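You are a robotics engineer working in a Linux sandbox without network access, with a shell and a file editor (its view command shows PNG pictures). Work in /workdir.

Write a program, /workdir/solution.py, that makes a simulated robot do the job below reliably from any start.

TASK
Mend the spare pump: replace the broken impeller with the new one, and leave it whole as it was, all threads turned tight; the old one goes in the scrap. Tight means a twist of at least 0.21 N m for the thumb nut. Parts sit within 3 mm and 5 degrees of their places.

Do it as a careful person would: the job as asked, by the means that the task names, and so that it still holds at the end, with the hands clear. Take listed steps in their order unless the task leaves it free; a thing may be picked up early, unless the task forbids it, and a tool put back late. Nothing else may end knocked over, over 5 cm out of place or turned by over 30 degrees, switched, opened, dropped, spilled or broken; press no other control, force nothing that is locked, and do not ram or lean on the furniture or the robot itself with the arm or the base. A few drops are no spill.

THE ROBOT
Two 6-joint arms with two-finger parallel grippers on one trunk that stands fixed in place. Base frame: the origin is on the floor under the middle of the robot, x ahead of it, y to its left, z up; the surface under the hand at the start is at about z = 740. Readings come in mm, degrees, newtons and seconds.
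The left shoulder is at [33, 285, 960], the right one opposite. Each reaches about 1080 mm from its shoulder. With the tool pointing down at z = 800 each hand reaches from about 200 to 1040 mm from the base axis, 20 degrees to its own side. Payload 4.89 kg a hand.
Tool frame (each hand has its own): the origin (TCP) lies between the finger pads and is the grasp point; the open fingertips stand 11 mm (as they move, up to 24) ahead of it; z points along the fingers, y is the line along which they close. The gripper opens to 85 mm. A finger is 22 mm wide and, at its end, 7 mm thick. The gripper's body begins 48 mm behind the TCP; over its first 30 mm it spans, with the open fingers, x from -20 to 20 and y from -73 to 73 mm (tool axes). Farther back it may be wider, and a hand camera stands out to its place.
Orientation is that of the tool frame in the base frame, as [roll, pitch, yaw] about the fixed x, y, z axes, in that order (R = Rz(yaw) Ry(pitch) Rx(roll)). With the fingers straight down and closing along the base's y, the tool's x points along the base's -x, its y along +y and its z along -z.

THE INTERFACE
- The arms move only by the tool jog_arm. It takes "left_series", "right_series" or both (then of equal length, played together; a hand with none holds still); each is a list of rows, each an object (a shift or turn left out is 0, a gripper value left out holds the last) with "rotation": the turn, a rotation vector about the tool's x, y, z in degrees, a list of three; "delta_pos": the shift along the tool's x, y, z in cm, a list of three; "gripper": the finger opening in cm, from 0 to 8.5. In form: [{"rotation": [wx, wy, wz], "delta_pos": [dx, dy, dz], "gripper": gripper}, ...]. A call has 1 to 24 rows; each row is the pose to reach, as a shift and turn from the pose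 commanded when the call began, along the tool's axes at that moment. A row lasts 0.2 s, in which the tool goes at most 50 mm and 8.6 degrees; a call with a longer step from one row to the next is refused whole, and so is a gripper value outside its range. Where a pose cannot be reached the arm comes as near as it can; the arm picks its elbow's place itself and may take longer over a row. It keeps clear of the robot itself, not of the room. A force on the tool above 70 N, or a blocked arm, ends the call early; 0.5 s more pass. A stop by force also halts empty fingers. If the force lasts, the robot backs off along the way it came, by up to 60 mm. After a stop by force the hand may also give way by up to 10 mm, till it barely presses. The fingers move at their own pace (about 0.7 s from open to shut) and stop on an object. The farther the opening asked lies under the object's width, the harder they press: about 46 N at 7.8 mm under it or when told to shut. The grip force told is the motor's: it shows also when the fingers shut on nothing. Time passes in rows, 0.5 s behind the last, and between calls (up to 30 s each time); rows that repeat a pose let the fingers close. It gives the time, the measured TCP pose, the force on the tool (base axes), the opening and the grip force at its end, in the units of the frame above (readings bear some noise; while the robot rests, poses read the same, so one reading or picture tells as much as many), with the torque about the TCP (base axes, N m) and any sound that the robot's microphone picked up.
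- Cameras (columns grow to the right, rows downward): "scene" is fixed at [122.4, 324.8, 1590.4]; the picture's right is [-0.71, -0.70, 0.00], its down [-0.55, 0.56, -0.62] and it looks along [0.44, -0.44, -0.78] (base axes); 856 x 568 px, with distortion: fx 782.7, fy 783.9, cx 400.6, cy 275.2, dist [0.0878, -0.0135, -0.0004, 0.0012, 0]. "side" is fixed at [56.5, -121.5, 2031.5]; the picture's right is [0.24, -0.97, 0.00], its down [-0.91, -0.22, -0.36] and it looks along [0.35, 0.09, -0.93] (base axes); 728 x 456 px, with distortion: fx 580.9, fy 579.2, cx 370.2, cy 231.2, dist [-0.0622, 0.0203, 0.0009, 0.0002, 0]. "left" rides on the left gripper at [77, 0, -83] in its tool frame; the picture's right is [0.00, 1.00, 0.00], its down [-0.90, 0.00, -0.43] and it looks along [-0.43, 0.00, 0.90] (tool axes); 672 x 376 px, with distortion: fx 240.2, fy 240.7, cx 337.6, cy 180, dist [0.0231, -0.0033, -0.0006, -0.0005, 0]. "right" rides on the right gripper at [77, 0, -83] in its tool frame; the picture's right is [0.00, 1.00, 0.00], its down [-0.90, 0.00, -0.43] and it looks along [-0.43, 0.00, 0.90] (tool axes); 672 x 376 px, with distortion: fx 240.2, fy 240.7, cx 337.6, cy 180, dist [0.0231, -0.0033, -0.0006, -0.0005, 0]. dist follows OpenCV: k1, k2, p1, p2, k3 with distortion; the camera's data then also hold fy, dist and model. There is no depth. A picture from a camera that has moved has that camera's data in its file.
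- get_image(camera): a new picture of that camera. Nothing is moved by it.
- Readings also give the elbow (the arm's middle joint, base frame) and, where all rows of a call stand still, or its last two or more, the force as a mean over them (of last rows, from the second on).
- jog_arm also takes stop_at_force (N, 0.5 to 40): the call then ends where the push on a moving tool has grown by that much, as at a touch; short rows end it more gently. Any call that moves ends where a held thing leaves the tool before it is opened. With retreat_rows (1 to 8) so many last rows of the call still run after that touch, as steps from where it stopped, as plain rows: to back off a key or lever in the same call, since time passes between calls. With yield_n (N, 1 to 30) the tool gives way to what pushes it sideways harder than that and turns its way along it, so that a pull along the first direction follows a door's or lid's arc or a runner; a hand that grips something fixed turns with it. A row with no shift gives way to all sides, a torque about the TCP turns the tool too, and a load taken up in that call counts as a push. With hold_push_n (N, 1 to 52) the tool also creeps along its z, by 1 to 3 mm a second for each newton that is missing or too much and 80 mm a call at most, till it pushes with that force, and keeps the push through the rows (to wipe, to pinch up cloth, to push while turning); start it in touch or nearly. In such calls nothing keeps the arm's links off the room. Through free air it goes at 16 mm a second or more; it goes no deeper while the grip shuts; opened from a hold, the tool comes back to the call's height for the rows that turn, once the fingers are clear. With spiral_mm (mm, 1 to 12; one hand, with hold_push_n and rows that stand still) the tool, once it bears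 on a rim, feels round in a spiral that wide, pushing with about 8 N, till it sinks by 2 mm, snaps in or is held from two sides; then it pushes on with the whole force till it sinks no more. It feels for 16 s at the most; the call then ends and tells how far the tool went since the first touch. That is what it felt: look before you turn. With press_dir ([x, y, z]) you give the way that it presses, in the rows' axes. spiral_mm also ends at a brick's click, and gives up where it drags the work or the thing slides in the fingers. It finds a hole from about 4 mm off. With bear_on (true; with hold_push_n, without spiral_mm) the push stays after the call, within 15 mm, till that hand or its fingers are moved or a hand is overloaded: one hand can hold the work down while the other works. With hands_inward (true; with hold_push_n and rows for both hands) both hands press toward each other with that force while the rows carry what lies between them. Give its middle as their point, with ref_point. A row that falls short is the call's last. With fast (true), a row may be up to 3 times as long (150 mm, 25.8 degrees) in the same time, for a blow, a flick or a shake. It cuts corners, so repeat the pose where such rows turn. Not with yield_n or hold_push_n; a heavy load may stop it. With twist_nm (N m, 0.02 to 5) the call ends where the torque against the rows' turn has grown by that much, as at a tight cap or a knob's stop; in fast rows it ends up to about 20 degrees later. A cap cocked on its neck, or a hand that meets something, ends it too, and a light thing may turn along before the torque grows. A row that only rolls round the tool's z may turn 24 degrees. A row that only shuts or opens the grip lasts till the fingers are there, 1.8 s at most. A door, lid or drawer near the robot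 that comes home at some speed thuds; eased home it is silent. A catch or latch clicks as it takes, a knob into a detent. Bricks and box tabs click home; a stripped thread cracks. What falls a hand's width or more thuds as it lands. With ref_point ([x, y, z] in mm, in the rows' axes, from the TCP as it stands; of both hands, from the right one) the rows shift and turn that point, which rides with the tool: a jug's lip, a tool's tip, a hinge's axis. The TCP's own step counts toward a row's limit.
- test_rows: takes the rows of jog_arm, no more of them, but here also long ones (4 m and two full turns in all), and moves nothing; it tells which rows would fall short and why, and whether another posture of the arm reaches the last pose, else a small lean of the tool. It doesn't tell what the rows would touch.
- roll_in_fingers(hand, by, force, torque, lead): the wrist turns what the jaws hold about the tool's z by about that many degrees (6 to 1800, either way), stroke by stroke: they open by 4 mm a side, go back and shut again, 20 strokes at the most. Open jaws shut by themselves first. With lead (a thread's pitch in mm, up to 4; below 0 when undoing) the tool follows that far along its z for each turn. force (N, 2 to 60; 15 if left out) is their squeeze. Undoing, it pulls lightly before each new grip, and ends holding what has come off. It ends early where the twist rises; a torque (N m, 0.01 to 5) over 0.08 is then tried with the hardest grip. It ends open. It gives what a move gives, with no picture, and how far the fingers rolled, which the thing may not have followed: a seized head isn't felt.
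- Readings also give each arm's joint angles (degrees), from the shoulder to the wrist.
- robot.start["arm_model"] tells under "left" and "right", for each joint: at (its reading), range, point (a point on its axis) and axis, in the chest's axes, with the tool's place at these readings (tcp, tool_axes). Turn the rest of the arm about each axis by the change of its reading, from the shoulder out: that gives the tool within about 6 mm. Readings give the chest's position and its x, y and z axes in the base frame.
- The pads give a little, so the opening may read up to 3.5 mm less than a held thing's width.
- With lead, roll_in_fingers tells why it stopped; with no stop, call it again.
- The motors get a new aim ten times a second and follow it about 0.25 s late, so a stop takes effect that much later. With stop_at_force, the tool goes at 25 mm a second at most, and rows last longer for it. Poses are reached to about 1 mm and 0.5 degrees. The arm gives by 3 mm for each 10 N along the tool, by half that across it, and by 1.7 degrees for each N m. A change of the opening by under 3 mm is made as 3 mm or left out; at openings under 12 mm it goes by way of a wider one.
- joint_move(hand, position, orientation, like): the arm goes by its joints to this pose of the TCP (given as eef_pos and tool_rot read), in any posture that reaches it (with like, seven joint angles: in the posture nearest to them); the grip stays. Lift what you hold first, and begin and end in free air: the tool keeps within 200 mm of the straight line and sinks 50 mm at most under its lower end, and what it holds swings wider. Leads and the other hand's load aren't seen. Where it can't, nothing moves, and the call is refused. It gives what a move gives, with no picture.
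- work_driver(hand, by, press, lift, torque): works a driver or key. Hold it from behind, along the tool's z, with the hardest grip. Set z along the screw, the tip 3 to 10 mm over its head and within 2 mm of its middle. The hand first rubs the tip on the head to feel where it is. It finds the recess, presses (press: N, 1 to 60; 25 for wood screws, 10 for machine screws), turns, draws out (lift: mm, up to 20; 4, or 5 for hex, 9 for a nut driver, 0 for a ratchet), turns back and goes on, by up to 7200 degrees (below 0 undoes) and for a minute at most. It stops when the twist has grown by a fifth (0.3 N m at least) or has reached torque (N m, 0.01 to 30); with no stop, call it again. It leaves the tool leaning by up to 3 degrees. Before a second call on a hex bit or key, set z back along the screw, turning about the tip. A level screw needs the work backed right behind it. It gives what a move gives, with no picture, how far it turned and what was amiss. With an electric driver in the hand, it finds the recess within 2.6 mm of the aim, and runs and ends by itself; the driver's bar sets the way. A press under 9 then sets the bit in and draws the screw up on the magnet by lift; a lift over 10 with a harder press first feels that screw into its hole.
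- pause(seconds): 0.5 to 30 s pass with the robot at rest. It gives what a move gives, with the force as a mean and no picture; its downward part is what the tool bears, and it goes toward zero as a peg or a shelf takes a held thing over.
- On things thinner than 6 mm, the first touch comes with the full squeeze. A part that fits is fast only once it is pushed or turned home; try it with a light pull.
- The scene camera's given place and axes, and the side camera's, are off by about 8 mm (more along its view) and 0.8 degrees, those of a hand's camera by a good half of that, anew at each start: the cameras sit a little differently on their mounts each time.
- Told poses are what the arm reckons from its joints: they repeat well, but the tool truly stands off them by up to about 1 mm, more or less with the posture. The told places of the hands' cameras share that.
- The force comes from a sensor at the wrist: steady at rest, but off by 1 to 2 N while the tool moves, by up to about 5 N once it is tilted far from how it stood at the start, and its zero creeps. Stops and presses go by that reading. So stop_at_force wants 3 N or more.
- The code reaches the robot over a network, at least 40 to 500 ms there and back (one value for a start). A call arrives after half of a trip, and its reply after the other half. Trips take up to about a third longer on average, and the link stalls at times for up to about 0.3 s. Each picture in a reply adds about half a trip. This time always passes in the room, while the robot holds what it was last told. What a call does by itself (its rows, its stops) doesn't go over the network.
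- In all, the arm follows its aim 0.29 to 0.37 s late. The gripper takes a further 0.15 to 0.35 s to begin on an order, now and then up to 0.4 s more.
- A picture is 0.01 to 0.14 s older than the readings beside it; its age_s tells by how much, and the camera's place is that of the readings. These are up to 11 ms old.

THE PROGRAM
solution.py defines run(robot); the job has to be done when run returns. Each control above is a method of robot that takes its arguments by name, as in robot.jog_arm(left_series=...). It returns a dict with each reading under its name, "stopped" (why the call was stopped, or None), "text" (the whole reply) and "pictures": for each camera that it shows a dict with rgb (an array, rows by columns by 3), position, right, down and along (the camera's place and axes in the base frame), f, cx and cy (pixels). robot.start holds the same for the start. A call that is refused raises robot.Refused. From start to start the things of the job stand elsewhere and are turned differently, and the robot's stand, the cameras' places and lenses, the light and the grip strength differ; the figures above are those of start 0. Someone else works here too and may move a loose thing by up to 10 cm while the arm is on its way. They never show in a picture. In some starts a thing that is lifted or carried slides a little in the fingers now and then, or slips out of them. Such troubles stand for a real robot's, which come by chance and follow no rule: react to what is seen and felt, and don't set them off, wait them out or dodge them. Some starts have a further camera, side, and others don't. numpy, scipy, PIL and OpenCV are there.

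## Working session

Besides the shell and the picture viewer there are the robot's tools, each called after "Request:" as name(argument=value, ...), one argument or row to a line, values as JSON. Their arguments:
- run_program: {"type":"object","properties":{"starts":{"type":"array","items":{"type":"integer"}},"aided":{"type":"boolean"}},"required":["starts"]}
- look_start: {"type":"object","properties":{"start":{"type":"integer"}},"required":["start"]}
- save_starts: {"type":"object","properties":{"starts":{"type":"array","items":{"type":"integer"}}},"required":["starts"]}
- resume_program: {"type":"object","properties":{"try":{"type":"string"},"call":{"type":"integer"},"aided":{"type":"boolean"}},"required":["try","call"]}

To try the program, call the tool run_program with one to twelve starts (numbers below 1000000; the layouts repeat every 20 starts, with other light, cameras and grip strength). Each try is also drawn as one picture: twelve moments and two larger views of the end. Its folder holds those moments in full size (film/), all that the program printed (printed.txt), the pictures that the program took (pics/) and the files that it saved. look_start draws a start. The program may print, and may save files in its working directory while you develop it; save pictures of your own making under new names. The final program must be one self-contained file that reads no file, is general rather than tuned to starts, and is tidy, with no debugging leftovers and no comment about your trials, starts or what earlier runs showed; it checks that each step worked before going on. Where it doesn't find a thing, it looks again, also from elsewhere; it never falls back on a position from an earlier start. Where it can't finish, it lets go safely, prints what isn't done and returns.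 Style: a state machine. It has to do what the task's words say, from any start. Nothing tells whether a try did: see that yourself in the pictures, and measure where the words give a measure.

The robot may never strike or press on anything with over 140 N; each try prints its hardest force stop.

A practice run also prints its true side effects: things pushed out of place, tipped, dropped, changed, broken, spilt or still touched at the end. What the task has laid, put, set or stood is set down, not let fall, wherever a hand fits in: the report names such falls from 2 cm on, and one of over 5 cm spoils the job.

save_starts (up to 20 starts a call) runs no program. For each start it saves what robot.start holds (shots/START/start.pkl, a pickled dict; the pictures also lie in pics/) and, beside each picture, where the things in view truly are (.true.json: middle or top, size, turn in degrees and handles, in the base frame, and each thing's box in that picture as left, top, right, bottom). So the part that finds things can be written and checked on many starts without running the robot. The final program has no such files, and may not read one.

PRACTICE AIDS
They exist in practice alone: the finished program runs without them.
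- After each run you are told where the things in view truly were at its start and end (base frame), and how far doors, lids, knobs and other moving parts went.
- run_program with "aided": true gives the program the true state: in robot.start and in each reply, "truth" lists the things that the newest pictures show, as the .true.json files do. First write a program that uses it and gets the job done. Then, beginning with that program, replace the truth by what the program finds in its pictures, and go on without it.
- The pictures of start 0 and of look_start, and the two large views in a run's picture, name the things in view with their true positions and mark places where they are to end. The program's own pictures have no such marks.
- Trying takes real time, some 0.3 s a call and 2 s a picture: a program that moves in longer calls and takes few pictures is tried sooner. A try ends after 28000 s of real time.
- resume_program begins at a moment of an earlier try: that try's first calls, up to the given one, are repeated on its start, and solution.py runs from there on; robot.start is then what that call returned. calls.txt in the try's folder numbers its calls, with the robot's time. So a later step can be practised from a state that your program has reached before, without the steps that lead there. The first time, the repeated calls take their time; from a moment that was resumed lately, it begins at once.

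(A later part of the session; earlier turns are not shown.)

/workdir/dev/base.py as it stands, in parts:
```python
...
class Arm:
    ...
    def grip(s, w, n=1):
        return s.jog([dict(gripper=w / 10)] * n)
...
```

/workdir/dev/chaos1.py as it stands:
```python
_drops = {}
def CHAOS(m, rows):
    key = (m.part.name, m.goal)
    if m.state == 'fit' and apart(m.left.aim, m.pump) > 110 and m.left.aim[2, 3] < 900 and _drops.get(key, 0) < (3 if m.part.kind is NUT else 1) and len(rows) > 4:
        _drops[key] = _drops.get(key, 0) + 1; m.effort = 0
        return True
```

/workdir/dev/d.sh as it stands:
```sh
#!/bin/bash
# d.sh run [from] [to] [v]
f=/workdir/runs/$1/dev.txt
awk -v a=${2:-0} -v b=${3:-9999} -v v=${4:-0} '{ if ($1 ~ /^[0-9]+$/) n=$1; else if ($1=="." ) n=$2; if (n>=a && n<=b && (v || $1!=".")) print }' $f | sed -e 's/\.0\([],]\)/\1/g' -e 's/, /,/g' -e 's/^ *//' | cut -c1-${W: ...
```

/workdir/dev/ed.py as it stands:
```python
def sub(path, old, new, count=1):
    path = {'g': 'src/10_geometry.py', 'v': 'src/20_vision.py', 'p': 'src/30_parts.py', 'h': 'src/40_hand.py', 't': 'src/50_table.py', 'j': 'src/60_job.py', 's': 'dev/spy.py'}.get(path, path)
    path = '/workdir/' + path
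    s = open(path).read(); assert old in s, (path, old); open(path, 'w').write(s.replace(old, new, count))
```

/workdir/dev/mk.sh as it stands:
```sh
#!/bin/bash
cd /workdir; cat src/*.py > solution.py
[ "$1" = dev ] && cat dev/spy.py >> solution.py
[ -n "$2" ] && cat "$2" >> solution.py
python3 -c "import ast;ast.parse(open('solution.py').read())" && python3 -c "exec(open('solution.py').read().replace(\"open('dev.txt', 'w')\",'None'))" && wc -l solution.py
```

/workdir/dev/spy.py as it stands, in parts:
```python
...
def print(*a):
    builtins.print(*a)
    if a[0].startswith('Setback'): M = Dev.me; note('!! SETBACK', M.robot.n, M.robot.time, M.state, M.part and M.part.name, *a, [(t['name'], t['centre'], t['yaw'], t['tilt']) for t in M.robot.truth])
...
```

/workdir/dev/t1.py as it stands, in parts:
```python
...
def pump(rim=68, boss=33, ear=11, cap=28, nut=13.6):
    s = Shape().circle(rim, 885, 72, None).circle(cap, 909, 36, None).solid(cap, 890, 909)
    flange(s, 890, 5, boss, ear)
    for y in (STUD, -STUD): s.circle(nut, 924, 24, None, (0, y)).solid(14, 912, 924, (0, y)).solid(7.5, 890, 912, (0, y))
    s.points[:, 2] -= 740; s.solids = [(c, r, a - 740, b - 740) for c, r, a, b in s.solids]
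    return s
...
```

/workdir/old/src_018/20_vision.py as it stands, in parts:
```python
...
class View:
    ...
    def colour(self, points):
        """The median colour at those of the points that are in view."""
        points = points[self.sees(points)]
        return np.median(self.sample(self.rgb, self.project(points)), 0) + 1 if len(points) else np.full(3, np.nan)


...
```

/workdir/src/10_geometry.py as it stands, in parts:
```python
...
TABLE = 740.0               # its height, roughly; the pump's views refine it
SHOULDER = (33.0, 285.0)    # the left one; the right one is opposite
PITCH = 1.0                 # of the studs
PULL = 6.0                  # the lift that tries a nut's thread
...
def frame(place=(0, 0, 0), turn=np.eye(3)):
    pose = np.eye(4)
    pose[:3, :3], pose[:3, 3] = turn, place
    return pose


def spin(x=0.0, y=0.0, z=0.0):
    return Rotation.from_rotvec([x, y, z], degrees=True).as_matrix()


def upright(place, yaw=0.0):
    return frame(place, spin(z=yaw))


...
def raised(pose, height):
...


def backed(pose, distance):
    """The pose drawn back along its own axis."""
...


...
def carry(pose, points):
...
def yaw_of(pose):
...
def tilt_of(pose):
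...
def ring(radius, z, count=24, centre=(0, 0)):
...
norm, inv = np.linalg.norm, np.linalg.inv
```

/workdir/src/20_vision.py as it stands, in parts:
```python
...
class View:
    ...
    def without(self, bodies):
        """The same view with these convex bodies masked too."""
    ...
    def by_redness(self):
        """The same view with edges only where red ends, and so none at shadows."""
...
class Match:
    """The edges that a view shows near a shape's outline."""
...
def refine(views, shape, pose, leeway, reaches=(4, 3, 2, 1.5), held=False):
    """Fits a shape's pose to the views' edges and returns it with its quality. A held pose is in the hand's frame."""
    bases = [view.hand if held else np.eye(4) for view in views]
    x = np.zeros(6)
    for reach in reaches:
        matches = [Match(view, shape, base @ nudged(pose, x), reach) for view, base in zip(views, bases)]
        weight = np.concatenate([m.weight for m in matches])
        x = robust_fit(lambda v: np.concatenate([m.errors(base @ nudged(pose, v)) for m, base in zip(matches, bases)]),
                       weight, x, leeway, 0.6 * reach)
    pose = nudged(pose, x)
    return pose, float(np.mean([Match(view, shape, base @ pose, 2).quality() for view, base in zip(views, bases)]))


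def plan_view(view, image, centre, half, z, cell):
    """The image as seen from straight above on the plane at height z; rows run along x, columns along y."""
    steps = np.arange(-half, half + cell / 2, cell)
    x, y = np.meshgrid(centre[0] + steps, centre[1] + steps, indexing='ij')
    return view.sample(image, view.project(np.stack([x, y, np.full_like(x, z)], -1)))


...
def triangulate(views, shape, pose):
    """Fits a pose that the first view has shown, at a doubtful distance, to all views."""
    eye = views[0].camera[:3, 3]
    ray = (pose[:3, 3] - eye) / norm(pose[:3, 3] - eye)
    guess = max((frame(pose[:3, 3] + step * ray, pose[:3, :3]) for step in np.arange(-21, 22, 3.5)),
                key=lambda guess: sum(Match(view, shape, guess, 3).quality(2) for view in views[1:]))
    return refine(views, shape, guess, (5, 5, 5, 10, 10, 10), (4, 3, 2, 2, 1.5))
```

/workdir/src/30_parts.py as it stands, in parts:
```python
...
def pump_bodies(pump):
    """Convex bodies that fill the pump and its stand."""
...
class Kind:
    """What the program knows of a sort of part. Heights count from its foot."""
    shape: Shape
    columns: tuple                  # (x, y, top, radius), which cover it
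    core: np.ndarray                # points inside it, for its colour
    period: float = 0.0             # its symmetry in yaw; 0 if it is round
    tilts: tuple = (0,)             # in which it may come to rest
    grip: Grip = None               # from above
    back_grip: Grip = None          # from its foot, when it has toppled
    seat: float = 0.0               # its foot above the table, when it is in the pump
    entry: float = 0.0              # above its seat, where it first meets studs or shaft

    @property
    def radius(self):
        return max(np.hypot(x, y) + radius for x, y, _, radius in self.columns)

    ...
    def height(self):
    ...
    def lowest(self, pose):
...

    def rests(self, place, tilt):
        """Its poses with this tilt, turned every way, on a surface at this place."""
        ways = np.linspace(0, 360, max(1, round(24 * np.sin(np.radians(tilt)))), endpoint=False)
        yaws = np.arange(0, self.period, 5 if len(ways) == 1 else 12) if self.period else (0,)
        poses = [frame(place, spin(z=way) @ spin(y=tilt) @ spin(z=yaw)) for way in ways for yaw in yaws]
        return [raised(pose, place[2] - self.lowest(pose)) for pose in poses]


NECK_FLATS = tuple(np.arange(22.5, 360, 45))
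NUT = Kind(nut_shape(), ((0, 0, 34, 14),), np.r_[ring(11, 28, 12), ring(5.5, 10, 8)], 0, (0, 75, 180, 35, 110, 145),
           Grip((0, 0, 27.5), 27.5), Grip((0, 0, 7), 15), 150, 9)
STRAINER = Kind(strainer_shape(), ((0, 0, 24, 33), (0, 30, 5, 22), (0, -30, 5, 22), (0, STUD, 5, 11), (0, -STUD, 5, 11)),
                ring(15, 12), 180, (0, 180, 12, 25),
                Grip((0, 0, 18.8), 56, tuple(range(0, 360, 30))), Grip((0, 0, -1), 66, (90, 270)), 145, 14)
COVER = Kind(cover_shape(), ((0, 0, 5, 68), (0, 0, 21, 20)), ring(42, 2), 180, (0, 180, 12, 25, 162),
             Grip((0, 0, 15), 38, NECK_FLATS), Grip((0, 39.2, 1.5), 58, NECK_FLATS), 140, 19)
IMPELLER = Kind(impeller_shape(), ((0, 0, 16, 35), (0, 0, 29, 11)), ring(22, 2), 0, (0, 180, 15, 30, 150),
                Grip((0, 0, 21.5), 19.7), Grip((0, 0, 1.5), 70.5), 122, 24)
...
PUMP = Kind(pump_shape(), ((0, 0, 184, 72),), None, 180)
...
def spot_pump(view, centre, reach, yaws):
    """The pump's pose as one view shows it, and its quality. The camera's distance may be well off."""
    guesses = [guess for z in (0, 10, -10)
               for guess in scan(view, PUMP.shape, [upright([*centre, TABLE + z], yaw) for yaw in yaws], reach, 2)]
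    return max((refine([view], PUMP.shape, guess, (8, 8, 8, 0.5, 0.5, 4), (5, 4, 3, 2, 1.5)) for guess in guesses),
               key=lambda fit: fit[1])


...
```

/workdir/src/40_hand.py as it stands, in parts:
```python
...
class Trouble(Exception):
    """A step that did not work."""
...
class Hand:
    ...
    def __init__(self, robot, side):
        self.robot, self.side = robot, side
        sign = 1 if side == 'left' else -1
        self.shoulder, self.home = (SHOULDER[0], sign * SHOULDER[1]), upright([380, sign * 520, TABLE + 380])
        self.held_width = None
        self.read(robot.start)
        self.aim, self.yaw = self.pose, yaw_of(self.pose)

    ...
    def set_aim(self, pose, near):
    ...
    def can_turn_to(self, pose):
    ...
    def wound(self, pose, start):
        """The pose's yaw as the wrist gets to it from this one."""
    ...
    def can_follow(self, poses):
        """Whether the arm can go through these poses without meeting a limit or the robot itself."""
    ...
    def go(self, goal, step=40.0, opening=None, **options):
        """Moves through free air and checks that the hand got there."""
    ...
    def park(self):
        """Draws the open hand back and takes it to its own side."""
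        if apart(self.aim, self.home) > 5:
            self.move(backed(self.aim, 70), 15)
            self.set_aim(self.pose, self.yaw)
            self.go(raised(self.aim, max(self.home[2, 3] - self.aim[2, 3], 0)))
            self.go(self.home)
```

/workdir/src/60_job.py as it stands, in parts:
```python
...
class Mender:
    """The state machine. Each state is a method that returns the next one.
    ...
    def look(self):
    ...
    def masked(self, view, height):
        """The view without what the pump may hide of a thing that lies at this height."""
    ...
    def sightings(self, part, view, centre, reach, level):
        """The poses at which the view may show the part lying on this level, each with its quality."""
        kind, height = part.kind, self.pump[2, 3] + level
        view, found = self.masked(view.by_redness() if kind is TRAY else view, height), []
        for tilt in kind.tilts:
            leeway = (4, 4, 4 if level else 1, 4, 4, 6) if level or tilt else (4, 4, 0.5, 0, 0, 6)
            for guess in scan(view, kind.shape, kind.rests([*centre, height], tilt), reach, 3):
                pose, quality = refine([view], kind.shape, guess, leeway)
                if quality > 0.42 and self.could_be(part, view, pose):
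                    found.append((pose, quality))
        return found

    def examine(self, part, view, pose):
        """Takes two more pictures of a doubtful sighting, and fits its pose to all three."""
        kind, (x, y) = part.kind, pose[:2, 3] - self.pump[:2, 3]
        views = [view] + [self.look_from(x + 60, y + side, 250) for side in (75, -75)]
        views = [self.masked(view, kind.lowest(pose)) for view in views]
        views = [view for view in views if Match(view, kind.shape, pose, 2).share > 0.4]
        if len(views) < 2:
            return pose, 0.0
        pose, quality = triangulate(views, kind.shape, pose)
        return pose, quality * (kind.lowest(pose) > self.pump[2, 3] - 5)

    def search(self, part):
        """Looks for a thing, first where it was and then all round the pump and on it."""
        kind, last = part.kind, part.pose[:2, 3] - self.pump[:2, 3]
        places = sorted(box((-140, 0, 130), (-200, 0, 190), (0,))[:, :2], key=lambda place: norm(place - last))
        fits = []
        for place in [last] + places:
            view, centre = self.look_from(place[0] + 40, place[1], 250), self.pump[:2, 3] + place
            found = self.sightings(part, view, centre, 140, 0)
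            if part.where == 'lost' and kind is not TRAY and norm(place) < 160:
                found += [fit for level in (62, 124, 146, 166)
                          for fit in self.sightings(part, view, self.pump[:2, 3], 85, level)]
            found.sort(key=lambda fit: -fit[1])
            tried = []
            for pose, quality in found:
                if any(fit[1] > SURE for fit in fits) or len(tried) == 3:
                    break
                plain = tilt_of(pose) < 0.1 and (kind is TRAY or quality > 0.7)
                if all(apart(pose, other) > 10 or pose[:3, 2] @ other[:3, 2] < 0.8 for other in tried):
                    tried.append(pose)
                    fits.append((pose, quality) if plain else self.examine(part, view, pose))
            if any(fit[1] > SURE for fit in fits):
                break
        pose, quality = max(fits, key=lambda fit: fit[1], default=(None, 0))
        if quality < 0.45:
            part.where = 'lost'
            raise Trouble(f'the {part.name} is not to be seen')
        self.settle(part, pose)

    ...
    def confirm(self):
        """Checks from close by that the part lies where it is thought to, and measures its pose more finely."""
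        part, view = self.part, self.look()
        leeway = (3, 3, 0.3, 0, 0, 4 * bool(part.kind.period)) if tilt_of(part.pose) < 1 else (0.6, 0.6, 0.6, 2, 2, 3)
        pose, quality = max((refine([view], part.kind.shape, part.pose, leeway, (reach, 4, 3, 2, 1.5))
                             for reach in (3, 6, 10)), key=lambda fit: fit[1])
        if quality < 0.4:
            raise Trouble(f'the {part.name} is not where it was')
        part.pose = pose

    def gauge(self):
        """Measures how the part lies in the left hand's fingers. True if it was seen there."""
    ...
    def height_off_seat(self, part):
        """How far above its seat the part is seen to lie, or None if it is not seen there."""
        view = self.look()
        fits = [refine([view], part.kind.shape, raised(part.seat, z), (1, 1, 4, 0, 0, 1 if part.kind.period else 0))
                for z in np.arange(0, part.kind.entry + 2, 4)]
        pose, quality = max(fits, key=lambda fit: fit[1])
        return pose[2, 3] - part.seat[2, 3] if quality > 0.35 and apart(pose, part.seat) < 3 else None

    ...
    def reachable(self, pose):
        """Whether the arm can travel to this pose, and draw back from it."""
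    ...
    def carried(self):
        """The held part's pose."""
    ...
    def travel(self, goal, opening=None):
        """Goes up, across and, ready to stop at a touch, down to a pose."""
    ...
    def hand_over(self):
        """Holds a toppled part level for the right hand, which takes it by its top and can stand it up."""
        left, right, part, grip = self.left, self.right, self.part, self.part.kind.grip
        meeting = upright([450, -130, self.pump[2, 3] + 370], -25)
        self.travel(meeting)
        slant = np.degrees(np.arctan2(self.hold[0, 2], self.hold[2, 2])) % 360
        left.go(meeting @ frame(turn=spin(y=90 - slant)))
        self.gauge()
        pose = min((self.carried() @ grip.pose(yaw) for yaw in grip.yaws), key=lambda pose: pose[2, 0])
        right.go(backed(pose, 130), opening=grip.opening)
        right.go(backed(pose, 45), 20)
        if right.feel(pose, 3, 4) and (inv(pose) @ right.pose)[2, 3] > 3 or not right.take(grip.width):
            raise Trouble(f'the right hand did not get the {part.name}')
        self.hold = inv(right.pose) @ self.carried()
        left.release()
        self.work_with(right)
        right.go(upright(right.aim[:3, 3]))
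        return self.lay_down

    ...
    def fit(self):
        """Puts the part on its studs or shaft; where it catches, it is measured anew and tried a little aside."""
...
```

```bash
cd /workdir; mkdir -p old/src_b; cp src/* old/src_b/; cd dev; cat > e13.py <<'EOF'
from ed import sub
# plausible attitudes
sub('p', """    tilts: tuple = (0,)             # in which it may come to rest
""", """    tilts: tuple = (0,)             # in which it comes to rest on a flat top
    leans: tuple = ()               # other tilts, which it may have against something
""")
sub('p', """    def rests(self, place, tilt):""", """    def odds(self, pose):
        \"\"\"The weight of a sighting: a pose that needs something to lean on has to be borne out better.\"\"\"
        return 1.0 if np.abs(tilt_of(pose) - np.array(self.tilts)).min() < 8 else 0.8

    def rests(self, place, tilt):""")
sub('p', "(0, 75, 180, 35, 110, 145),", "(0, 75, 180), (35, 110, 145),")
sub('p', "(0, 180, 12, 25),", "(0, 180), (12, 25),")
sub('p', "(0, 180, 12, 25, 162),", "(0, 180, 162), (12, 25),")
sub('p', "(0, 180, 15, 30, 150),", "(0, 180, 140), (15, 30),")
sub('j', "for tilt in kind.tilts:", "for tilt in kind.tilts + kind.leans:")
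sub('j', "found.append((pose, quality))", "found.append((pose, quality * kind.odds(pose)))")
sub('j', "for side in (75, -75)]", "for side in (110, -110)]")
sub('j', """        pose, quality = triangulate(views, kind.shape, pose)
        return pose, quality * (kind.lowest(pose) > self.pump[2, 3] - 5)
""", """        return best_of((pose, quality * kind.odds(pose) * (kind.lowest(pose) > self.pump[2, 3] - 5))
                       for pose, quality in triangulate(views, kind.shape, pose))
""")
sub('v', '''"""Fits a pose that the first view has shown, at a doubtful distance, to all views."""''',
 '''"""Fits a pose that the first view has shown, at a doubtful distance, to all views: with its tilt kept, and free."""''')
sub('v', "    return refine(views, shape, guess, (5, 5, 5, 10, 10, 10), (4, 3, 2, 2, 1.5))", "    return [refine(views, shape, guess, (5, 5, 5, tilt, tilt, 10), (4, 3, 2, 2, 1.5)) for tilt in (0, 10)]")
sub('v', "return pose, float(np.mean([Match(", "return pose, float(np.median([Match(")
sub('v', "def plan_view(", '''def best_of(fits):
    return max(fits, key=lambda fit: fit[1], default=(None, 0.0))


def plan_view(''')
sub('p', """    return max((refine([view], PUMP.shape, guess, (8, 8, 8, 0.5, 0.5, 4), (5, 4, 3, 2, 1.5)) for guess in guesses),
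               key=lambda fit: fit[1])""", """    return best_of(refine([view], PUMP.shape, guess, (8, 8, 8, 0.5, 0.5, 4), (5, 4, 3, 2, 1.5)) for guess in guesses)""")
sub('j', "pose, quality = max(fits, key=lambda fit: fit[1], default=(None, 0))", "pose, quality = best_of(fits)")
sub('j', """        pose, quality = max((refine([view], part.kind.shape, part.pose, leeway, (reach, 4, 3, 2, 1.5))
                             for reach in (3, 6, 10)), key=lambda fit: fit[1])""", """        pose, quality = best_of(refine([view], part.kind.shape, part.pose, leeway, (reach, 4, 3, 2, 1.5))
                                for reach in (3, 6, 10))""")
sub('j', """        view = self.look()
        fits = [refine([view], part.kind.shape, raised(part.seat, z), (1, 1, 4, 0, 0, 1 if part.kind.period else 0))
                for z in np.arange(0, part.kind.entry + 2, 4)]
        pose, quality = max(fits, key=lambda fit: fit[1])
""", """        view, leeway = self.look(), (1, 1, 4, 0, 0, 1 if part.kind.period else 0)
        pose, quality = best_of(refine([view], part.kind.shape, raised(part.seat, z), leeway)
                                for z in np.arange(0, part.kind.entry + 2, 4))
""")
# hand-over
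sub('j', """        meeting = upright([450, -130, self.pump[2, 3] + 370], -25)
        self.travel(meeting)
        slant = np.degrees(np.arctan2(self.hold[0, 2], self.hold[2, 2])) % 360
        left.go(meeting @ frame(turn=spin(y=90 - slant)))
        self.gauge()
        pose = min((self.carried() @ grip.pose(yaw) for yaw in grip.yaws), key=lambda pose: pose[2, 0])
        right.go(""", """        slant = np.degrees(np.arctan2(self.hold[0, 2], self.hold[2, 2])) % 360
        for heading in (-50, -70, -30):
            meeting = upright([460, -80, self.pump[2, 3] + 385], heading)
            self.travel(meeting)
            left.go(meeting @ frame(turn=spin(y=90 - slant)))
            self.gauge()
            pose = min((self.carried() @ grip.pose(yaw) for yaw in grip.yaws), key=lambda pose: pose[2, 0])
            if right.can_follow([backed(pose, 130), pose]):
                break
        else:
            raise Trouble(f'the right hand cannot get to the {part.name}')
        right.go(""")
sub('h', """            self.set_aim(self.pose, self.yaw)
            self.go(raised(self.aim, max(self.home[2, 3] - self.aim[2, 3], 0)))
""", """            self.set_aim(self.pose, self.yaw)
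            with suppress(OutOfReach):
                self.go(raised(self.aim, max(self.home[2, 3] - self.aim[2, 3], 0)))
""")
sub('h', """        sign = 1 if side == 'left' else -1
        self.shoulder, self.home = (SHOULDER[0], sign * SHOULDER[1]), upright([380, sign * 520, TABLE + 380])
""", """        self.shoulder, self.home = SHOULDERS[side], upright(HOMES[side])
""")
sub('g', "SHOULDER = (33.0, 285.0)    # the left one; the right one is opposite\n", """SHOULDERS = {'left': (33, 285), 'right': (33, -285)}
HOMES = {'left': (380, 520, TABLE + 380), 'right': (370, -700, TABLE + 380)}    # clear of the other arm's work
""")
EOF
python3 e13.py; cd ..; python3 - <<'EOF'
import numpy as np
# rest tilt of inverted impeller / cover on its boss and rim
print(180-np.degrees(np.arctan2(29-3, 35.3-10.4)), 180-np.degrees(np.arctan2(29-16,35.3-10.4)), 180-np.degrees(np.arctan2(21-5,68.2-20)))
EOF
dev/mk.sh dev dev/chaos1.py
```

```text
133.76197350644827 152.43146294556175 161.63640329400715
1513 solution.py
```

```bash
cd /workdir; sed -i 's/(0, 180, 140), (15, 30)/(0, 180, 152), (15, 30)/' src/30_parts.py; dev/mk.sh dev dev/chaos1.py
```

```text
1513 solution.py
```

Request:
run_program(
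  starts=[5,12,8,10],
  aided=true,
)

```text
start 5: the program ran to its end; ended at 1273 s after 648 calls; force stops 0; side effects: lp nut0 was dropped, not set down; lp nut1 was dropped, not set down; picture: runs/023_start5/film.png
truly, at the start (base frame, mm): new impeller middle [498.0, 176.0, 754.0], turned -32.0 degrees; pump cover middle [420.0, 10.0, 890.0], turned -90.0 degrees; intake strainer middle [420.0, 10.0, 897.0], turned -90.0 degrees; thumb nut middle [420.0, 66.0, 907.0], turned -90.0 degrees; thumb nut middle [420.0, -46.0, 907.0], turned -90.0 degrees; scrap top [433.0, -192.0, 744.0], turned -96.0 degrees; leaflet middle [654.0, -128.0, 873.0], turned -90.0 degrees; red two-by-two brick middle [441.0, -299.0, 752.0], turned 91.0 degrees; scrap tray middle [433.0, -192.0, 752.0], turned -96.0 degrees; black round brick middle [436.0, -354.0, 752.0], turned 87.0 degrees
truly, at the end (base frame, mm): new impeller middle [420.0, 10.0, 876.0], turned -21.0 degrees; pump cover middle [420.0, 10.0, 890.0], turned -90.0 degrees; intake strainer middle [420.0, 10.0, 897.0], turned -90.0 degrees; thumb nut middle [420.0, 66.0, 907.0], turned -46.0 degrees; thumb nut middle [420.0, -46.0, 907.0], turned 65.0 degrees; broken impeller middle [433.0, -189.0, 758.0], turned -89.0 degrees; scrap top [433.0, -192.0, 744.0], turned -96.0 degrees; leaflet middle [654.0, -128.0, 873.0], turned -90.0 degrees; scrap tray middle [433.0, -192.0, 752.0], turned -96.0 degrees; grey base plate middle [351.0, -623.0, 745.0], turned 90.0 degrees; leaflet middle [674.0, -685.0, 873.0], turned -90.0 degrees; red two-by-two brick middle [441.0, -299.0, 752.0], turned 91.0 degrees; white two-by-two building plate middle [326.0, -303.0, 745.0], turned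 91.0 degrees; yellow two-by-two brick middle [445.0, -462.0, 752.0], turned -89.0 degrees
left thumb nut: table
right thumb nut: table
strainer: table
cover: table
broken impeller: scrap
Setback: the part left the fingers.
new impeller: seat
Setback: the part left the fingers.
cover: seat
Setback: the part left the fingers.
strainer: seat
Setback: the part left the fingers.
Setback: the part left the fingers.
Setback: the part left the fingers.
Setback: the right thumb nut is not where it was.
right thumb nut: seat
Setback: the part left the fingers.
Setback: the part left the fingers.
Setback: the part left the fingers.
left thumb nut: seat
right thumb nut: tight
left thumb nut: tight
broken impeller: scrap
The pump is mended, and the broken impeller is in the scrap.

start 12: the program ran to its end; ended at 1627 s after 786 calls; force stops 0; side effects: lp cover was dropped, not set down; lp nut0 was dropped, not set down; picture: runs/023_start12/film.png
truly, at the start (base frame, mm): new impeller middle [337.0, 161.0, 754.0], turned -116.0 degrees; pump cover middle [470.0, 60.0, 890.0], turned -90.0 degrees; intake strainer middle [470.0, 60.0, 897.0], turned -90.0 degrees; thumb nut middle [470.0, 116.0, 907.0], turned -90.0 degrees; thumb nut middle [470.0, 4.0, 907.0], turned -90.0 degrees; scrap top [469.0, -146.0, 744.0], turned -79.0 degrees; leaflet middle [716.0, -132.0, 873.0], turned -90.0 degrees; red two-by-two brick middle [491.0, -249.0, 752.0], turned 91.0 degrees; scrap tray middle [469.0, -146.0, 752.0], turned -79.0 degrees; black round brick middle [486.0, -304.0, 752.0], turned 87.0 degrees
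truly, at the end (base frame, mm): new impeller middle [470.0, 60.0, 876.0], turned -114.0 degrees; pump cover middle [470.0, 60.0, 890.0], turned -90.0 degrees; intake strainer middle [471.0, 61.0, 897.0], turned -90.0 degrees; thumb nut middle [470.0, 116.0, 907.0], turned -77.0 degrees; thumb nut middle [470.0, 4.0, 907.0], turned -9.0 degrees; broken impeller middle [468.0, -145.0, 758.0], turned -90.0 degrees; scrap top [469.0, -146.0, 744.0], turned -79.0 degrees; scrap tray middle [469.0, -146.0, 752.0], turned -79.0 degrees; leaflet middle [716.0, -132.0, 873.0], turned -90.0 degrees; grey base plate middle [401.0, -573.0, 745.0], turned 90.0 degrees; red two-by-two brick middle [491.0, -249.0, 752.0], turned 91.0 degrees; white two-by-two building plate middle [376.0, -253.0, 745.0], turned 91.0 degrees
Setback: the part left the fingers.
left thumb nut: table
right thumb nut: table
strainer: table
cover: table
broken impeller: scrap
Setback: the part left the fingers.
new impeller: seat
Setback: the part left the fingers.
cover: seat
Setback: the strainer is not where it was.
Setback: the part left the fingers.
strainer: seat
Setback: the part left the fingers.
Setback: the part left the fingers.
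Setback: the part left the fingers.
Setback: the part left the fingers.
right thumb nut: seat
Setback: the part left the fingers.
Setback: the part left the fingers.
Setback: the part left the fingers.
Setback: the part left the fingers.
Setback: the part left the fingers.
left thumb nut: seat
right thumb nut: tight
left thumb nut: tight
broken impeller: scrap
The pump is mended, and the broken impeller is in the scrap.

start 8: the program ran to its end; ended at 2234 s after 1155 calls; force stops 0; side effects: none; picture: runs/023_start8/film.png
truly, at the start (base frame, mm): new impeller middle [389.0, 25.0, 754.0], turned 69.0 degrees; pump cover middle [520.0, -90.0, 890.0], turned -90.0 degrees; intake strainer middle [520.0, -90.0, 897.0], turned -90.0 degrees; thumb nut middle [520.0, -34.0, 907.0], turned -90.0 degrees; thumb nut middle [520.0, -146.0, 907.0], turned -90.0 degrees; scrap top [460.0, -287.0, 744.0], turned -67.0 degrees; red two-by-two brick middle [541.0, -399.0, 752.0], turned 91.0 degrees; black round brick middle [536.0, -454.0, 752.0], turned 87.0 degrees; leaflet middle [760.0, -267.0, 873.0], turned -90.0 degrees; black two-by-two brick middle [543.0, -505.0, 752.0], turned 92.0 degrees; yellow two-by-ten building plate middle [483.0, -467.0, 745.0], turned -88.0 degrees; black round brick middle [425.0, -461.0, 752.0], turned 85.0 degrees; white two-by-two building plate middle [426.0, -403.0, 745.0], turned 91.0 degrees; yellow two-by-two brick middle [545.0, -562.0, 752.0], turned -89.0 degrees; scrap tray middle [460.0, -287.0, 752.0], turned -67.0 degrees; blue two-by-two sloped brick middle [425.0, -519.0, 752.0], turned -89.0 degrees
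truly, at the end (base frame, mm): new impeller middle [520.0, -90.0, 876.0], turned -161.0 degrees; pump cover middle [520.0, -90.0, 891.0], turned -90.0 degrees; intake strainer middle [520.0, -89.0, 897.0], turned -90.0 degrees; thumb nut middle [345.0, -84.0, 754.0], turned -100.0 degrees; thumb nut middle [520.0, -146.0, 907.0], turned 84.0 degrees; broken impeller middle [459.0, -285.0, 758.0], turned -90.0 degrees; scrap top [460.0, -287.0, 744.0], turned -67.0 degrees; grey base plate middle [451.0, -723.0, 745.0], turned 90.0 degrees; white two-by-three brick middle [367.0, -543.0, 752.0], turned -87.0 degrees; blue two-by-two sloped brick middle [425.0, -519.0, 752.0], turned -89.0 degrees; orange round brick middle [358.0, -485.0, 752.0], turned 96.0 degrees; yellow two-by-two brick middle [545.0, -562.0, 752.0], turned -89.0 degrees; black round brick middle [425.0, -461.0, 752.0], turned 85.0 degrees
left thumb nut: table
right thumb nut: table
strainer: table
cover: table
broken impeller: scrap
Setback: the part left the fingers.
new impeller: seat
Setback: the part left the fingers.
cover: seat
Setback: the part left the fingers.
strainer: seat
Setback: the part left the fingers.
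Setback: the part left the fingers.
Setback: the part left the fingers.
right thumb nut: seat
Setback: the part left the fingers.
Setback: the part left the fingers.
Setback: the part left the fingers.
Setback: the left thumb nut cannot be taken as it lies.
Setback: the left thumb nut cannot be taken as it lies.
Setback: the left thumb nut is stuck.
Setback: the left thumb nut is stuck.
Setback: the left thumb nut cannot be taken as it lies.
Setback: the left thumb nut cannot be taken as it lies.
Setback: the left thumb nut cannot be taken as it lies.
Not done: left thumb nut to seat; right thumb nut to tight; left thumb nut to tight; broken impeller to scrap

start 10: the program ran to its end; ended at 1363 s after 612 calls; force stops 0; side effects: none; picture: runs/023_start10/film.png
truly, at the start (base frame, mm): new impeller middle [492.0, 189.0, 754.0], turned 144.0 degrees; pump cover middle [470.0, 10.0, 890.0], turned -90.0 degrees; intake strainer middle [470.0, 10.0, 897.0], turned -90.0 degrees; thumb nut middle [470.0, 66.0, 907.0], turned -90.0 degrees; thumb nut middle [470.0, -46.0, 907.0], turned -90.0 degrees; scrap top [470.0, -203.0, 744.0], turned -85.0 degrees; leaflet middle [721.0, -92.0, 873.0], turned -92.0 degrees; scrap tray middle [470.0, -203.0, 752.0], turned -85.0 degrees; red two-by-two brick middle [491.0, -299.0, 752.0], turned 91.0 degrees; black round brick middle [486.0, -354.0, 752.0], turned 87.0 degrees; white two-by-two building plate middle [376.0, -303.0, 745.0], turned 91.0 degrees
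truly, at the end (base frame, mm): new impeller middle [470.0, 10.0, 876.0], turned 150.0 degrees; pump cover middle [470.0, 10.0, 890.0], turned -90.0 degrees; intake strainer middle [470.0, 10.0, 897.0], turned -90.0 degrees; thumb nut middle [470.0, 66.0, 907.0], turned -114.0 degrees; thumb nut middle [470.0, -46.0, 907.0], turned 58.0 degrees; broken impeller middle [469.0, -201.0, 758.0], turned -90.0 degrees; scrap top [470.0, -203.0, 744.0], turned -85.0 degrees; leaflet middle [721.0, -92.0, 873.0], turned -92.0 degrees; scrap tray middle [470.0, -203.0, 752.0], turned -85.0 degrees; grey base plate middle [401.0, -623.0, 745.0], turned 90.0 degrees; red two-by-two brick middle [491.0, -299.0, 752.0], turned 91.0 degrees; white two-by-two building plate middle [376.0, -303.0, 745.0], turned 91.0 degrees
left thumb nut: table
right thumb nut: table
strainer: table
cover: table
broken impeller: scrap
Setback: the part left the fingers.
new impeller: seat
Setback: the part left the fingers.
cover: seat
Setback: the part left the fingers.
strainer: seat
Setback: the part left the fingers.
Setback: the right thumb nut is not where it was.
Setback: the part left the fingers.
Setback: the part left the fingers.
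right thumb nut: seat
Setback: the part left the fingers.
Setback: the part left the fingers.
Setback: the part left the fingers.
left thumb nut: seat
right thumb nut: tight
left thumb nut: tight
broken impeller: scrap
The pump is mended, and the broken impeller is in the scrap.
```

```bash
cd /workdir; python3 dev/rep.py 023 | cut -c1-130 | grep -v "fit \(new\|cover\|strainer\)"
```

```text
== 023_start5 The pump is mended, and the broken impeller is in the scrap.
!! 306 609.7 fit right nut :the part left the fingers.
!! 321 636.2 fit right nut :the part left the fingers.
!! 336 663 fit right nut :the part left the fingers.
   x1 0.70  c[307.5,-104.6,759.2] tilt 29.2 true ([308,-110,757],-126,0)
!! 348 682.5 approach right nut :the right nut is not where it was.
   x4 0.73  c[269.3,-191.7,752.6] tilt 74.7 true ([270,-192,752],-82,75)
   plan 3 back lean 80 yaw -170.2 tilt 5.3 room [35.1]
   386 739.9 hand_over right thumb nut
!! 478 942.1 fit left nut :the part left the fingers.
   x1 0.76  c[259.6,-68.5,757.8] tilt 179.5 true ([261,-70,757],-113,180)
   plan 1 back lean 180 yaw 0.3 tilt 0.5 room [62.4]
   498 971.8 hand_over left thumb nut
!! 537 1059.4 fit left nut :the part left the fingers.
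!! 552 1091.9 fit left nut :the part left the fingers.
== 023_start8 Not done: left thumb nut to seat; right thumb nut to tight; 
   x1 0.86  c[395,-21.4,758.5] tilt 144 true ([395,-21,758],-49,142)
   plan 1 back lean 180 yaw -51 tilt 36 room [16.2]
   217 471.2 hand_over new impeller
!! 358 775.1 fit right nut :the part left the fingers.
   x1 0.77  c[396.2,146.6,757.7] tilt 179.8 true ([397,146,757],31,180)
   plan 1 back lean 180 yaw -59.7 tilt 0.2 room [21.4]
   379 810.3 hand_over right thumb nut
!! 418 901.6 fit right nut :the part left the fingers.
!! 433 936.6 fit right nut :the part left the fingers.
!! 500 1096.8 fit left nut :the part left the fingers.
   x15 0.26  c[427.3,72.4,753] tilt 77.4 true ([428,73,754],-178,90)
   plan 1 back lean 80 yaw -91.2 tilt 2.6 room [70.1]
   603 1262.7 hand_over left thumb nut
!! 642 1350.8 fit left nut :the part left the fingers.
!! 657 1386 fit left nut :the part left the fingers.
   x8 0.39  c[344.3,-85,754.2] tilt 87.3 true ([345,-84,754],-100,90)
!! 729 1505.5 approach left nut :the left nut cannot be taken as it lies.
   x9 0.23  c[343.9,-84.8,754.2] tilt 87.1 true ([345,-84,754],-100,90)
!! 807 1630.8 approach left nut :the left nut cannot be taken as it lies.
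   x9 0.35  c[521.7,-150,902.3] tilt 1.6 true ([520,-146,907],84,0)
!! 886 1772.6 lift left nut :the left nut is stuck.
   x3 0.68  c[519.2,-146.9,909.2] tilt 2 true ([520,-146,907],84,0)
!! 912 1816.8 lift left nut :the left nut is stuck.
   x9 0.50  c[344.7,-85.2,754.4] tilt 89.7 true ([345,-84,754],-100,90)
!! 982 1935.2 approach left nut :the left nut cannot be taken as it lies.
   x10 0.31  c[344.1,-85,754.2] tilt 87 true ([345,-84,754],-100,90)
!! 1062 2071.5 approach left nut :the left nut cannot be taken as it lies.
   x11 0.24  c[344.3,-84.9,754.1] tilt 86.8 true ([345,-84,754],-100,90)
!! 1145 2215.3 approach left nut :the left nut cannot be taken as it lies.
== 023_start10 The pump is mended, and the broken impeller is in the scrap.
!! 308 688.8 fit right nut :the part left the fingers.
   x1 0.64  c[358.1,-104.5,758.6] tilt 32.4 true ([358,-110,757],-126,0)
!! 320 710.9 approach right nut :the right nut is not where it was.
   x1 0.71  c[332,-165.5,752.3] tilt 73.4 true ([333,-166,752],-165,75)
   plan 1 back lean 80 yaw 100.9 tilt 6.6 room [34.9]
   341 756.3 hand_over right thumb nut
!! 380 851.1 fit right nut :the part left the fingers.
   x1 0.66  c[375,252.2,752.3] tilt 75 true ([376,252,752],120,75)
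   plan 1 top lean 42 yaw 74.4 tilt 33 room [34.7]
!! 424 947.4 fit right nut :the part left the fingers.
!! 492 1111.8 fit left nut :the part left the fingers.
!! 507 1142.5 fit left nut :the part left the fingers.
!! 521 1171.3 fit left nut :the part left the fingers.
== 023_start12 The pump is mended, and the broken impeller is in the scrap.
!! 66 143.6 lay_down left nut :the part left the fingers.
!! 290 597.3 approach strainer :the strainer is not where it was.
!! 341 706.4 fit right nut :the part left the fingers.
   x1 0.80  c[359.6,268.7,756.9] tilt 180 true ([360,269,757],-44,180)
   plan 1 back lean 180 yaw -3.5 tilt 0 room [83.7]
   362 738.4 hand_over right thumb nut
!! 399 827.7 fit right nut :the part left the fingers.
   x4 0.68  c[360.1,45.7,751.8] tilt 74.8 true ([360,46,752],-65,75)
   plan 1 back lean 80 yaw 21.4 tilt 5.2 room [13]
   434 887.7 hand_over right thumb nut
!! 435 890.2 hand_over right nut :the part left the fingers.
   x1 0.72  c[292.3,3.9,751.8] tilt 73.7 true ([293,4,752],-170,75)
   plan 1 top lean 42 yaw -83.6 tilt 31.7 room [37.7]
!! 478 978.6 fit right nut :the part left the fingers.
   x1 0.79  c[334.1,131.7,756.9] tilt 179.7 true ([334,131,757],-180,180)
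   plan 1 back lean 180 yaw -0.5 tilt 0.3 room [36.5]
   499 1016.4 hand_over right thumb nut
!! 592 1230.9 fit left nut :the part left the fingers. []
   x1 0.81  c[494.6,240.6,757] tilt 179.4 true None
   plan 1 back lean 180 yaw -4.8 tilt 0.6 room [42.1]
   612 1261.7 hand_over left thumb nut
!! 652 1352.1 fit left nut :the part left the fingers.
!! 667 1386 fit left nut :the part left the fingers.
!! 680 1415.5 fit left nut :the part left the fingers.
!! 694 1447 fit left nut :the part left the fingers.
```

```bash
cd /workdir; dev/d.sh 023_start10 306 322 1 | cut -c1-170; echo; dev/d.sh 023_start8 722 730 0 | cut -c1-170; grep -n "test_rows" runs/023_start8/calls.txt | awk -F: '$1>700 && $1<735' | wc -l; sed -n 715,730p runs/023_start8/calls.txt | cut -c1-200
```

```text
. 306 683.4 l [342,-190.3,798.6] yaw -0.1 F [-0.1,1.1,-1.8] T -0.03 w 27.5 g 47.0  ([342,-190,772],-125,0)
306 683.4 fit right thumb nut
## 308 688.8 CHAOS held thing left the tool [342.2,-189.8,982.6]
!! SETBACK 308 688.8 fit right thumb nut Setback: the part left the fingers. [('new impeller',[470,10,876],150,0),('pump cover',[470,10,891],-90,0),('intake strainer',[47
308 688.8 recover right thumb nut
. 309 690.2 l [342.2,-189.8,982.6] yaw -0.1 F [-0.1,0.5,-0.7] T -0.03 w 14.1 g 0.0  ([333,-166,752],-165,75)
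. 310 691.9 l [341.8,-189.5,1015.3] yaw -0.1 F [0,0.5,-0.7] T -0.02 w 14.1 g 0.0  ([333,-166,752],-165,75)
310 691.9 locate right thumb nut
. 311 693.4 l [382.5,-190.2,990] yaw -0.1 F [-0.3,0.6,0.1] T -0.02 w 14.1 g 0.0  ([333,-166,752],-165,75)
. 313 697.3 l [421.1,15.6,990.1] yaw -0.1 F [0.2,0.3,-0.7] T -0.02 w 14.1 g 0.2  ([358,-110,757],-126,0)
. 315 699.8 l [422.2,-204.5,989.8] yaw -0.1 F [-0.1,0.6,-0.7] T -0.02 w 14.1 g 0.1  ([333,-166,752],-165,75)
examine 53 0.64 c[358.1,-104.5,762.7] yaw -106.7 tilt 32.4 true ([358,-110,757],-126,0)
found right thumb nut loose c[358.1,-104.5,758.6] yaw -103.1 tilt 32.4 true ([358,-110,757],-126,0)
316 699.8 approach right thumb nut
plan 1 top lean 0 [354.9,-118.4,781] yaw 64.1 tilt 32.4 room [-0.4]
. 318 703.5 l [351,-137.6,969.4] yaw 59.4 F [-1.1,0.7,-0.8] T -0.13 w 41.9 g 0.1  ([358,-110,757],-126,0)
. 319 710.9 l [350.3,-137.2,811.6] yaw 59.3 F [-1.4,0.8,-0.8] T -0.16 w 41.9 g 0.2  ([358,-110,757],-126,0)
!! SETBACK 320 710.9 approach right thumb nut Setback: the right thumb nut is not where it was. [('new impeller',[470,10,876],150,0),('pump cover',[470,10,891],-90,0),('i
320 710.9 recover right thumb nut
. 321 712.9 l [350.4,-137.1,811.7] yaw 59.3 F [-1.2,1,-1.1] T -0.13 w 56.0 g 0.1  ([358,-110,757],-126,0)
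. 322 714.6 l [346.3,-154.3,839] yaw 59.3 F [-1.3,1.1,-1.5] T -0.14 w 56.0 g 0.0  ([333,-166,752],-165,75)
322 714.6 locate right thumb nut

examine 151 0.39 c[744.6,-297.3,770.4] yaw 42.1 tilt 74.8 true ([520,-146,907],84,0)
found left thumb nut loose c[344.3,-85,754.2] yaw 169.5 tilt 87.3 true ([345,-84,754],-100,90)
723 1505.5 approach left thumb nut
!! SETBACK 729 1505.5 approach left thumb nut Setback: the left thumb nut cannot be taken as it lies. [('new impeller',[520,-90,876],-161,0),('pump cover',[520,-90,891],-
729 1505.5 recover left thumb nut
## 731 left hand out of reach,approached as far as the arm can: row 2 (row 2: joint 3 at its end (1 is at the shoulder); short by 11.0 mm and 0.0 degrees) [36.4,69.6,0,1.
6
715 1497.4 s get_image
716 1500.0 s jog_arm
717 1501.0 s jog_arm
718 1502.1 s jog_arm
719 1502.3 s get_image
720 1503.5 s jog_arm
721 1504.5 s jog_arm
722 1505.5 s jog_arm
723 1505.8 s get_image
724 1506.3 s test_rows
725 1506.5 s test_rows
726 1506.8 s test_rows
727 1507.1 s test_rows
728 1507.3 s test_rows
729 1507.6 s test_rows
730 1509.0 s jog_arm
```

```bash
cd /workdir; cat > dev/probe1.py <<'EOF'
def run(robot):
    m = Mender(robot); h = m.left
    print(h.pose[:3, 3], h.yaw)
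    m.pump = upright([520, -90, 740]); 
    part = frame([0, 0, 0], spin(z=169.5) @ spin(y=87.3)); part = frame(np.array([344.3, -85, 754.2]) - 17 * part[:3, 2], part[:3, :3])
    orig = robot.test_rows
    class R:
        Refused = robot.Refused
        def test_rows(s, **k):
            r = orig(**k); print('   ', r['text'][:420]); return r
    h.robot = R()
    for lean in (-80, -110):
        pose = part @ NUT.back_grip.pose(0, lean)
        print(lean, pose[:3, 3], yaw_of(pose), tilt_of(pose), h.can_turn_to(pose), h.wound(pose, h.yaw), m.reachable(pose))
    for yaw in (-120, -150, -165, -180, -200, 100):
        pose = upright([344, -85, 775], yaw); print(yaw, m.reachable(pose))
EOF
dev/mk.sh x dev/probe1.py
```

```text
1423 solution.py
```

Request:
resume_program(
  try="023_start8",
  call=722,
)

```text
start 8: the program ran to its end; ended at 1508 s after 8 calls; force stops 0; side effects: none; picture: runs/024_start8/film.png
truly, at the start (base frame, mm): new impeller middle [389.0, 25.0, 754.0], turned 69.0 degrees; pump cover middle [520.0, -90.0, 890.0], turned -90.0 degrees; intake strainer middle [520.0, -90.0, 897.0], turned -90.0 degrees; thumb nut middle [520.0, -34.0, 907.0], turned -90.0 degrees; thumb nut middle [520.0, -146.0, 907.0], turned -90.0 degrees; scrap top [460.0, -287.0, 744.0], turned -67.0 degrees; red two-by-two brick middle [541.0, -399.0, 752.0], turned 91.0 degrees; black round brick middle [536.0, -454.0, 752.0], turned 87.0 degrees; leaflet middle [760.0, -267.0, 873.0], turned -90.0 degrees; black two-by-two brick middle [543.0, -505.0, 752.0], turned 92.0 degrees; yellow two-by-ten building plate middle [483.0, -467.0, 745.0], turned -88.0 degrees; black round brick middle [425.0, -461.0, 752.0], turned 85.0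 degrees; white two-by-two building plate middle [426.0, -403.0, 745.0], turned 91.0 degrees; yellow two-by-two brick middle [545.0, -562.0, 752.0], turned -89.0 degrees; scrap tray middle [460.0, -287.0, 752.0], turned -67.0 degrees; blue two-by-two sloped brick middle [425.0, -519.0, 752.0], turned -89.0 degrees
truly, at the end (base frame, mm): new impeller middle [520.0, -90.0, 876.0], turned -161.0 degrees; pump cover middle [520.0, -90.0, 891.0], turned -90.0 degrees; intake strainer middle [520.0, -89.0, 897.0], turned -90.0 degrees; thumb nut middle [345.0, -84.0, 754.0], turned -100.0 degrees; thumb nut middle [520.0, -146.0, 907.0], turned 84.0 degrees; broken impeller middle [459.0, -285.0, 758.0], turned -90.0 degrees; scrap top [460.0, -287.0, 744.0], turned -67.0 degrees; leaflet middle [760.0, -267.0, 873.0], turned -90.0 degrees; red two-by-two brick middle [541.0, -399.0, 752.0], turned 91.0 degrees; scrap tray middle [460.0, -287.0, 752.0], turned -67.0 degrees; black round brick middle [536.0, -454.0, 752.0], turned 87.0 degrees; grey base plate middle [451.0, -723.0, 745.0], turned 90.0 degrees; leaflet middle [986.0, -395.0, 873.0], turned 90.0 degrees; white two-by-three brick middle [367.0, -543.0, 752.0], turned -87.0 degrees; black two-by-two brick middle [543.0, -505.0, 752.0], turned 92.0 degrees; white two-by-two building plate middle [426.0, -403.0, 745.0], turned 91.0 degrees
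[ 685.6 -209.4  988.4] -0.01413774809602743
    left hand would fall short: row 8, 9, 10, 11, 12, 13, 14, 15, 16, 17, 18, 19, 20 (row 8: joint 6 at its end (1 is at the shoulder); short by 12.0 mm and 41.0 degrees; another posture of the arm reaches the last pose)
-80 [352.0266097  -86.43204246 770.36167317] 169.5 7.3000000000000345 True -190.50000000000003 False
    left hand would fall short: row 8, 9, 10, 11, 12, 13, 14, 15, 16, 17, 18, 19, 20 (row 8: joint 6 at its end (1 is at the shoulder); short by 10.0 mm and 35.0 degrees; another posture of the arm reaches the last pose)
-110 [360.48440017 -87.99960127 769.19866028] 169.5 22.69999999999998 True -190.50000000000003 False
    every row is in reach
-120 True
    every row is in reach
-150 True
    every row is in reach
-165 True
    every row is in reach
-180 True
    left hand would fall short: row 8, 9, 10, 11, 12, 13, 14, 15, 16, 17, 18, 19, 20 (row 8: joint 6 at its end (1 is at the shoulder); short by 10.0 mm and 31.0 degrees; another posture of the arm reaches the last pose)
-200 False
    every row is in reach
100 True
```

```bash
cd /workdir/dev; cat > e14.py <<'EOF'
from ed import sub
sub('h', """            start, start_yaw = pose, yaw
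        try:""", """            start, start_yaw = pose, yaw
        for before, row in zip(rows, rows[1:]):     # a turn past 180 degrees has to go on the same way round
            turn = np.array(row['rotation'])
            ways = turn, turn * (1 - 360 / max(norm(turn), 1))
            row['rotation'] = min(ways, key=lambda way: norm(way - before['rotation'])).tolist()
        try:""")
sub('p', "(0, 75, 180), (35, 110, 145),", "(0, 75, 90, 180), (35, 115, 145),")
sub('j', '''    def masked(self, view, height):
        """The view without what the pump may hide of a thing that lies at this height."""
        return view.without([body for body in pump_bodies(self.pump) if body[:, 2].max() > height + 15 and
                             height < self.pump[2, 3] + 100])
''', '''    def masked(self, part, view, height):
        """The view without the part's twin, and without what the pump may hide of a thing at this height."""
        kind = part.kind
        hull = np.r_[ring(kind.radius + 3, -3), ring(kind.radius + 3, kind.height + 3)]
        bodies = [carry(other.pose, hull) for other in self.parts if other is not part and other.kind is kind]
        if height < self.pump[2, 3] + 100:
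            bodies += [body for body in pump_bodies(self.pump) if body[:, 2].max() > height + 15]
        return view.without(bodies)
''')
sub('j', '''        """Whether the thing at this pose is in view, has the part's colour and is not its twin."""
        if any(other is not part and other.kind is part.kind and other.where != 'hand'
               and norm(other.pose[:3, 3] - pose[:3, 3]) < 12 for other in self.parts):
            return False
''', '''        """Whether the thing at this pose is in view and has the part's colour."""
''')
sub('j', "self.masked(view.by_redness() if", "self.masked(part, view.by_redness() if")
sub('j', "[self.masked(view, kind.lowest(pose))", "[self.masked(part, view, kind.lowest(pose))")
sub('j', "(0, 14, -14, 28, -28, 42, -42))", "(0, 14, -14, 28, -28, 42, -42, 54))")
sub('j', "16 + 0.1 * abs(lean) if lean", "10 + 0.25 * abs(lean) if lean")
EOF
python3 e14.py; cd ..; grep -n "masked" src/* dev/spy.py; dev/mk.sh dev
```

```text
src/20_vision.py:24:    """A picture of the hand camera, with the camera's corrected pose and the fingers masked."""
src/20_vision.py:46:        """The same view with these convex bodies masked too."""
src/60_job.py:57:    def masked(self, part, view, height):
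src/60_job.py:77:        view, found = self.masked(part, view.by_redness() if kind is TRAY else view, height), []
src/60_job.py:90:        views = [self.masked(part, view, kind.lowest(pose)) for view in views]
1512 solution.py
```

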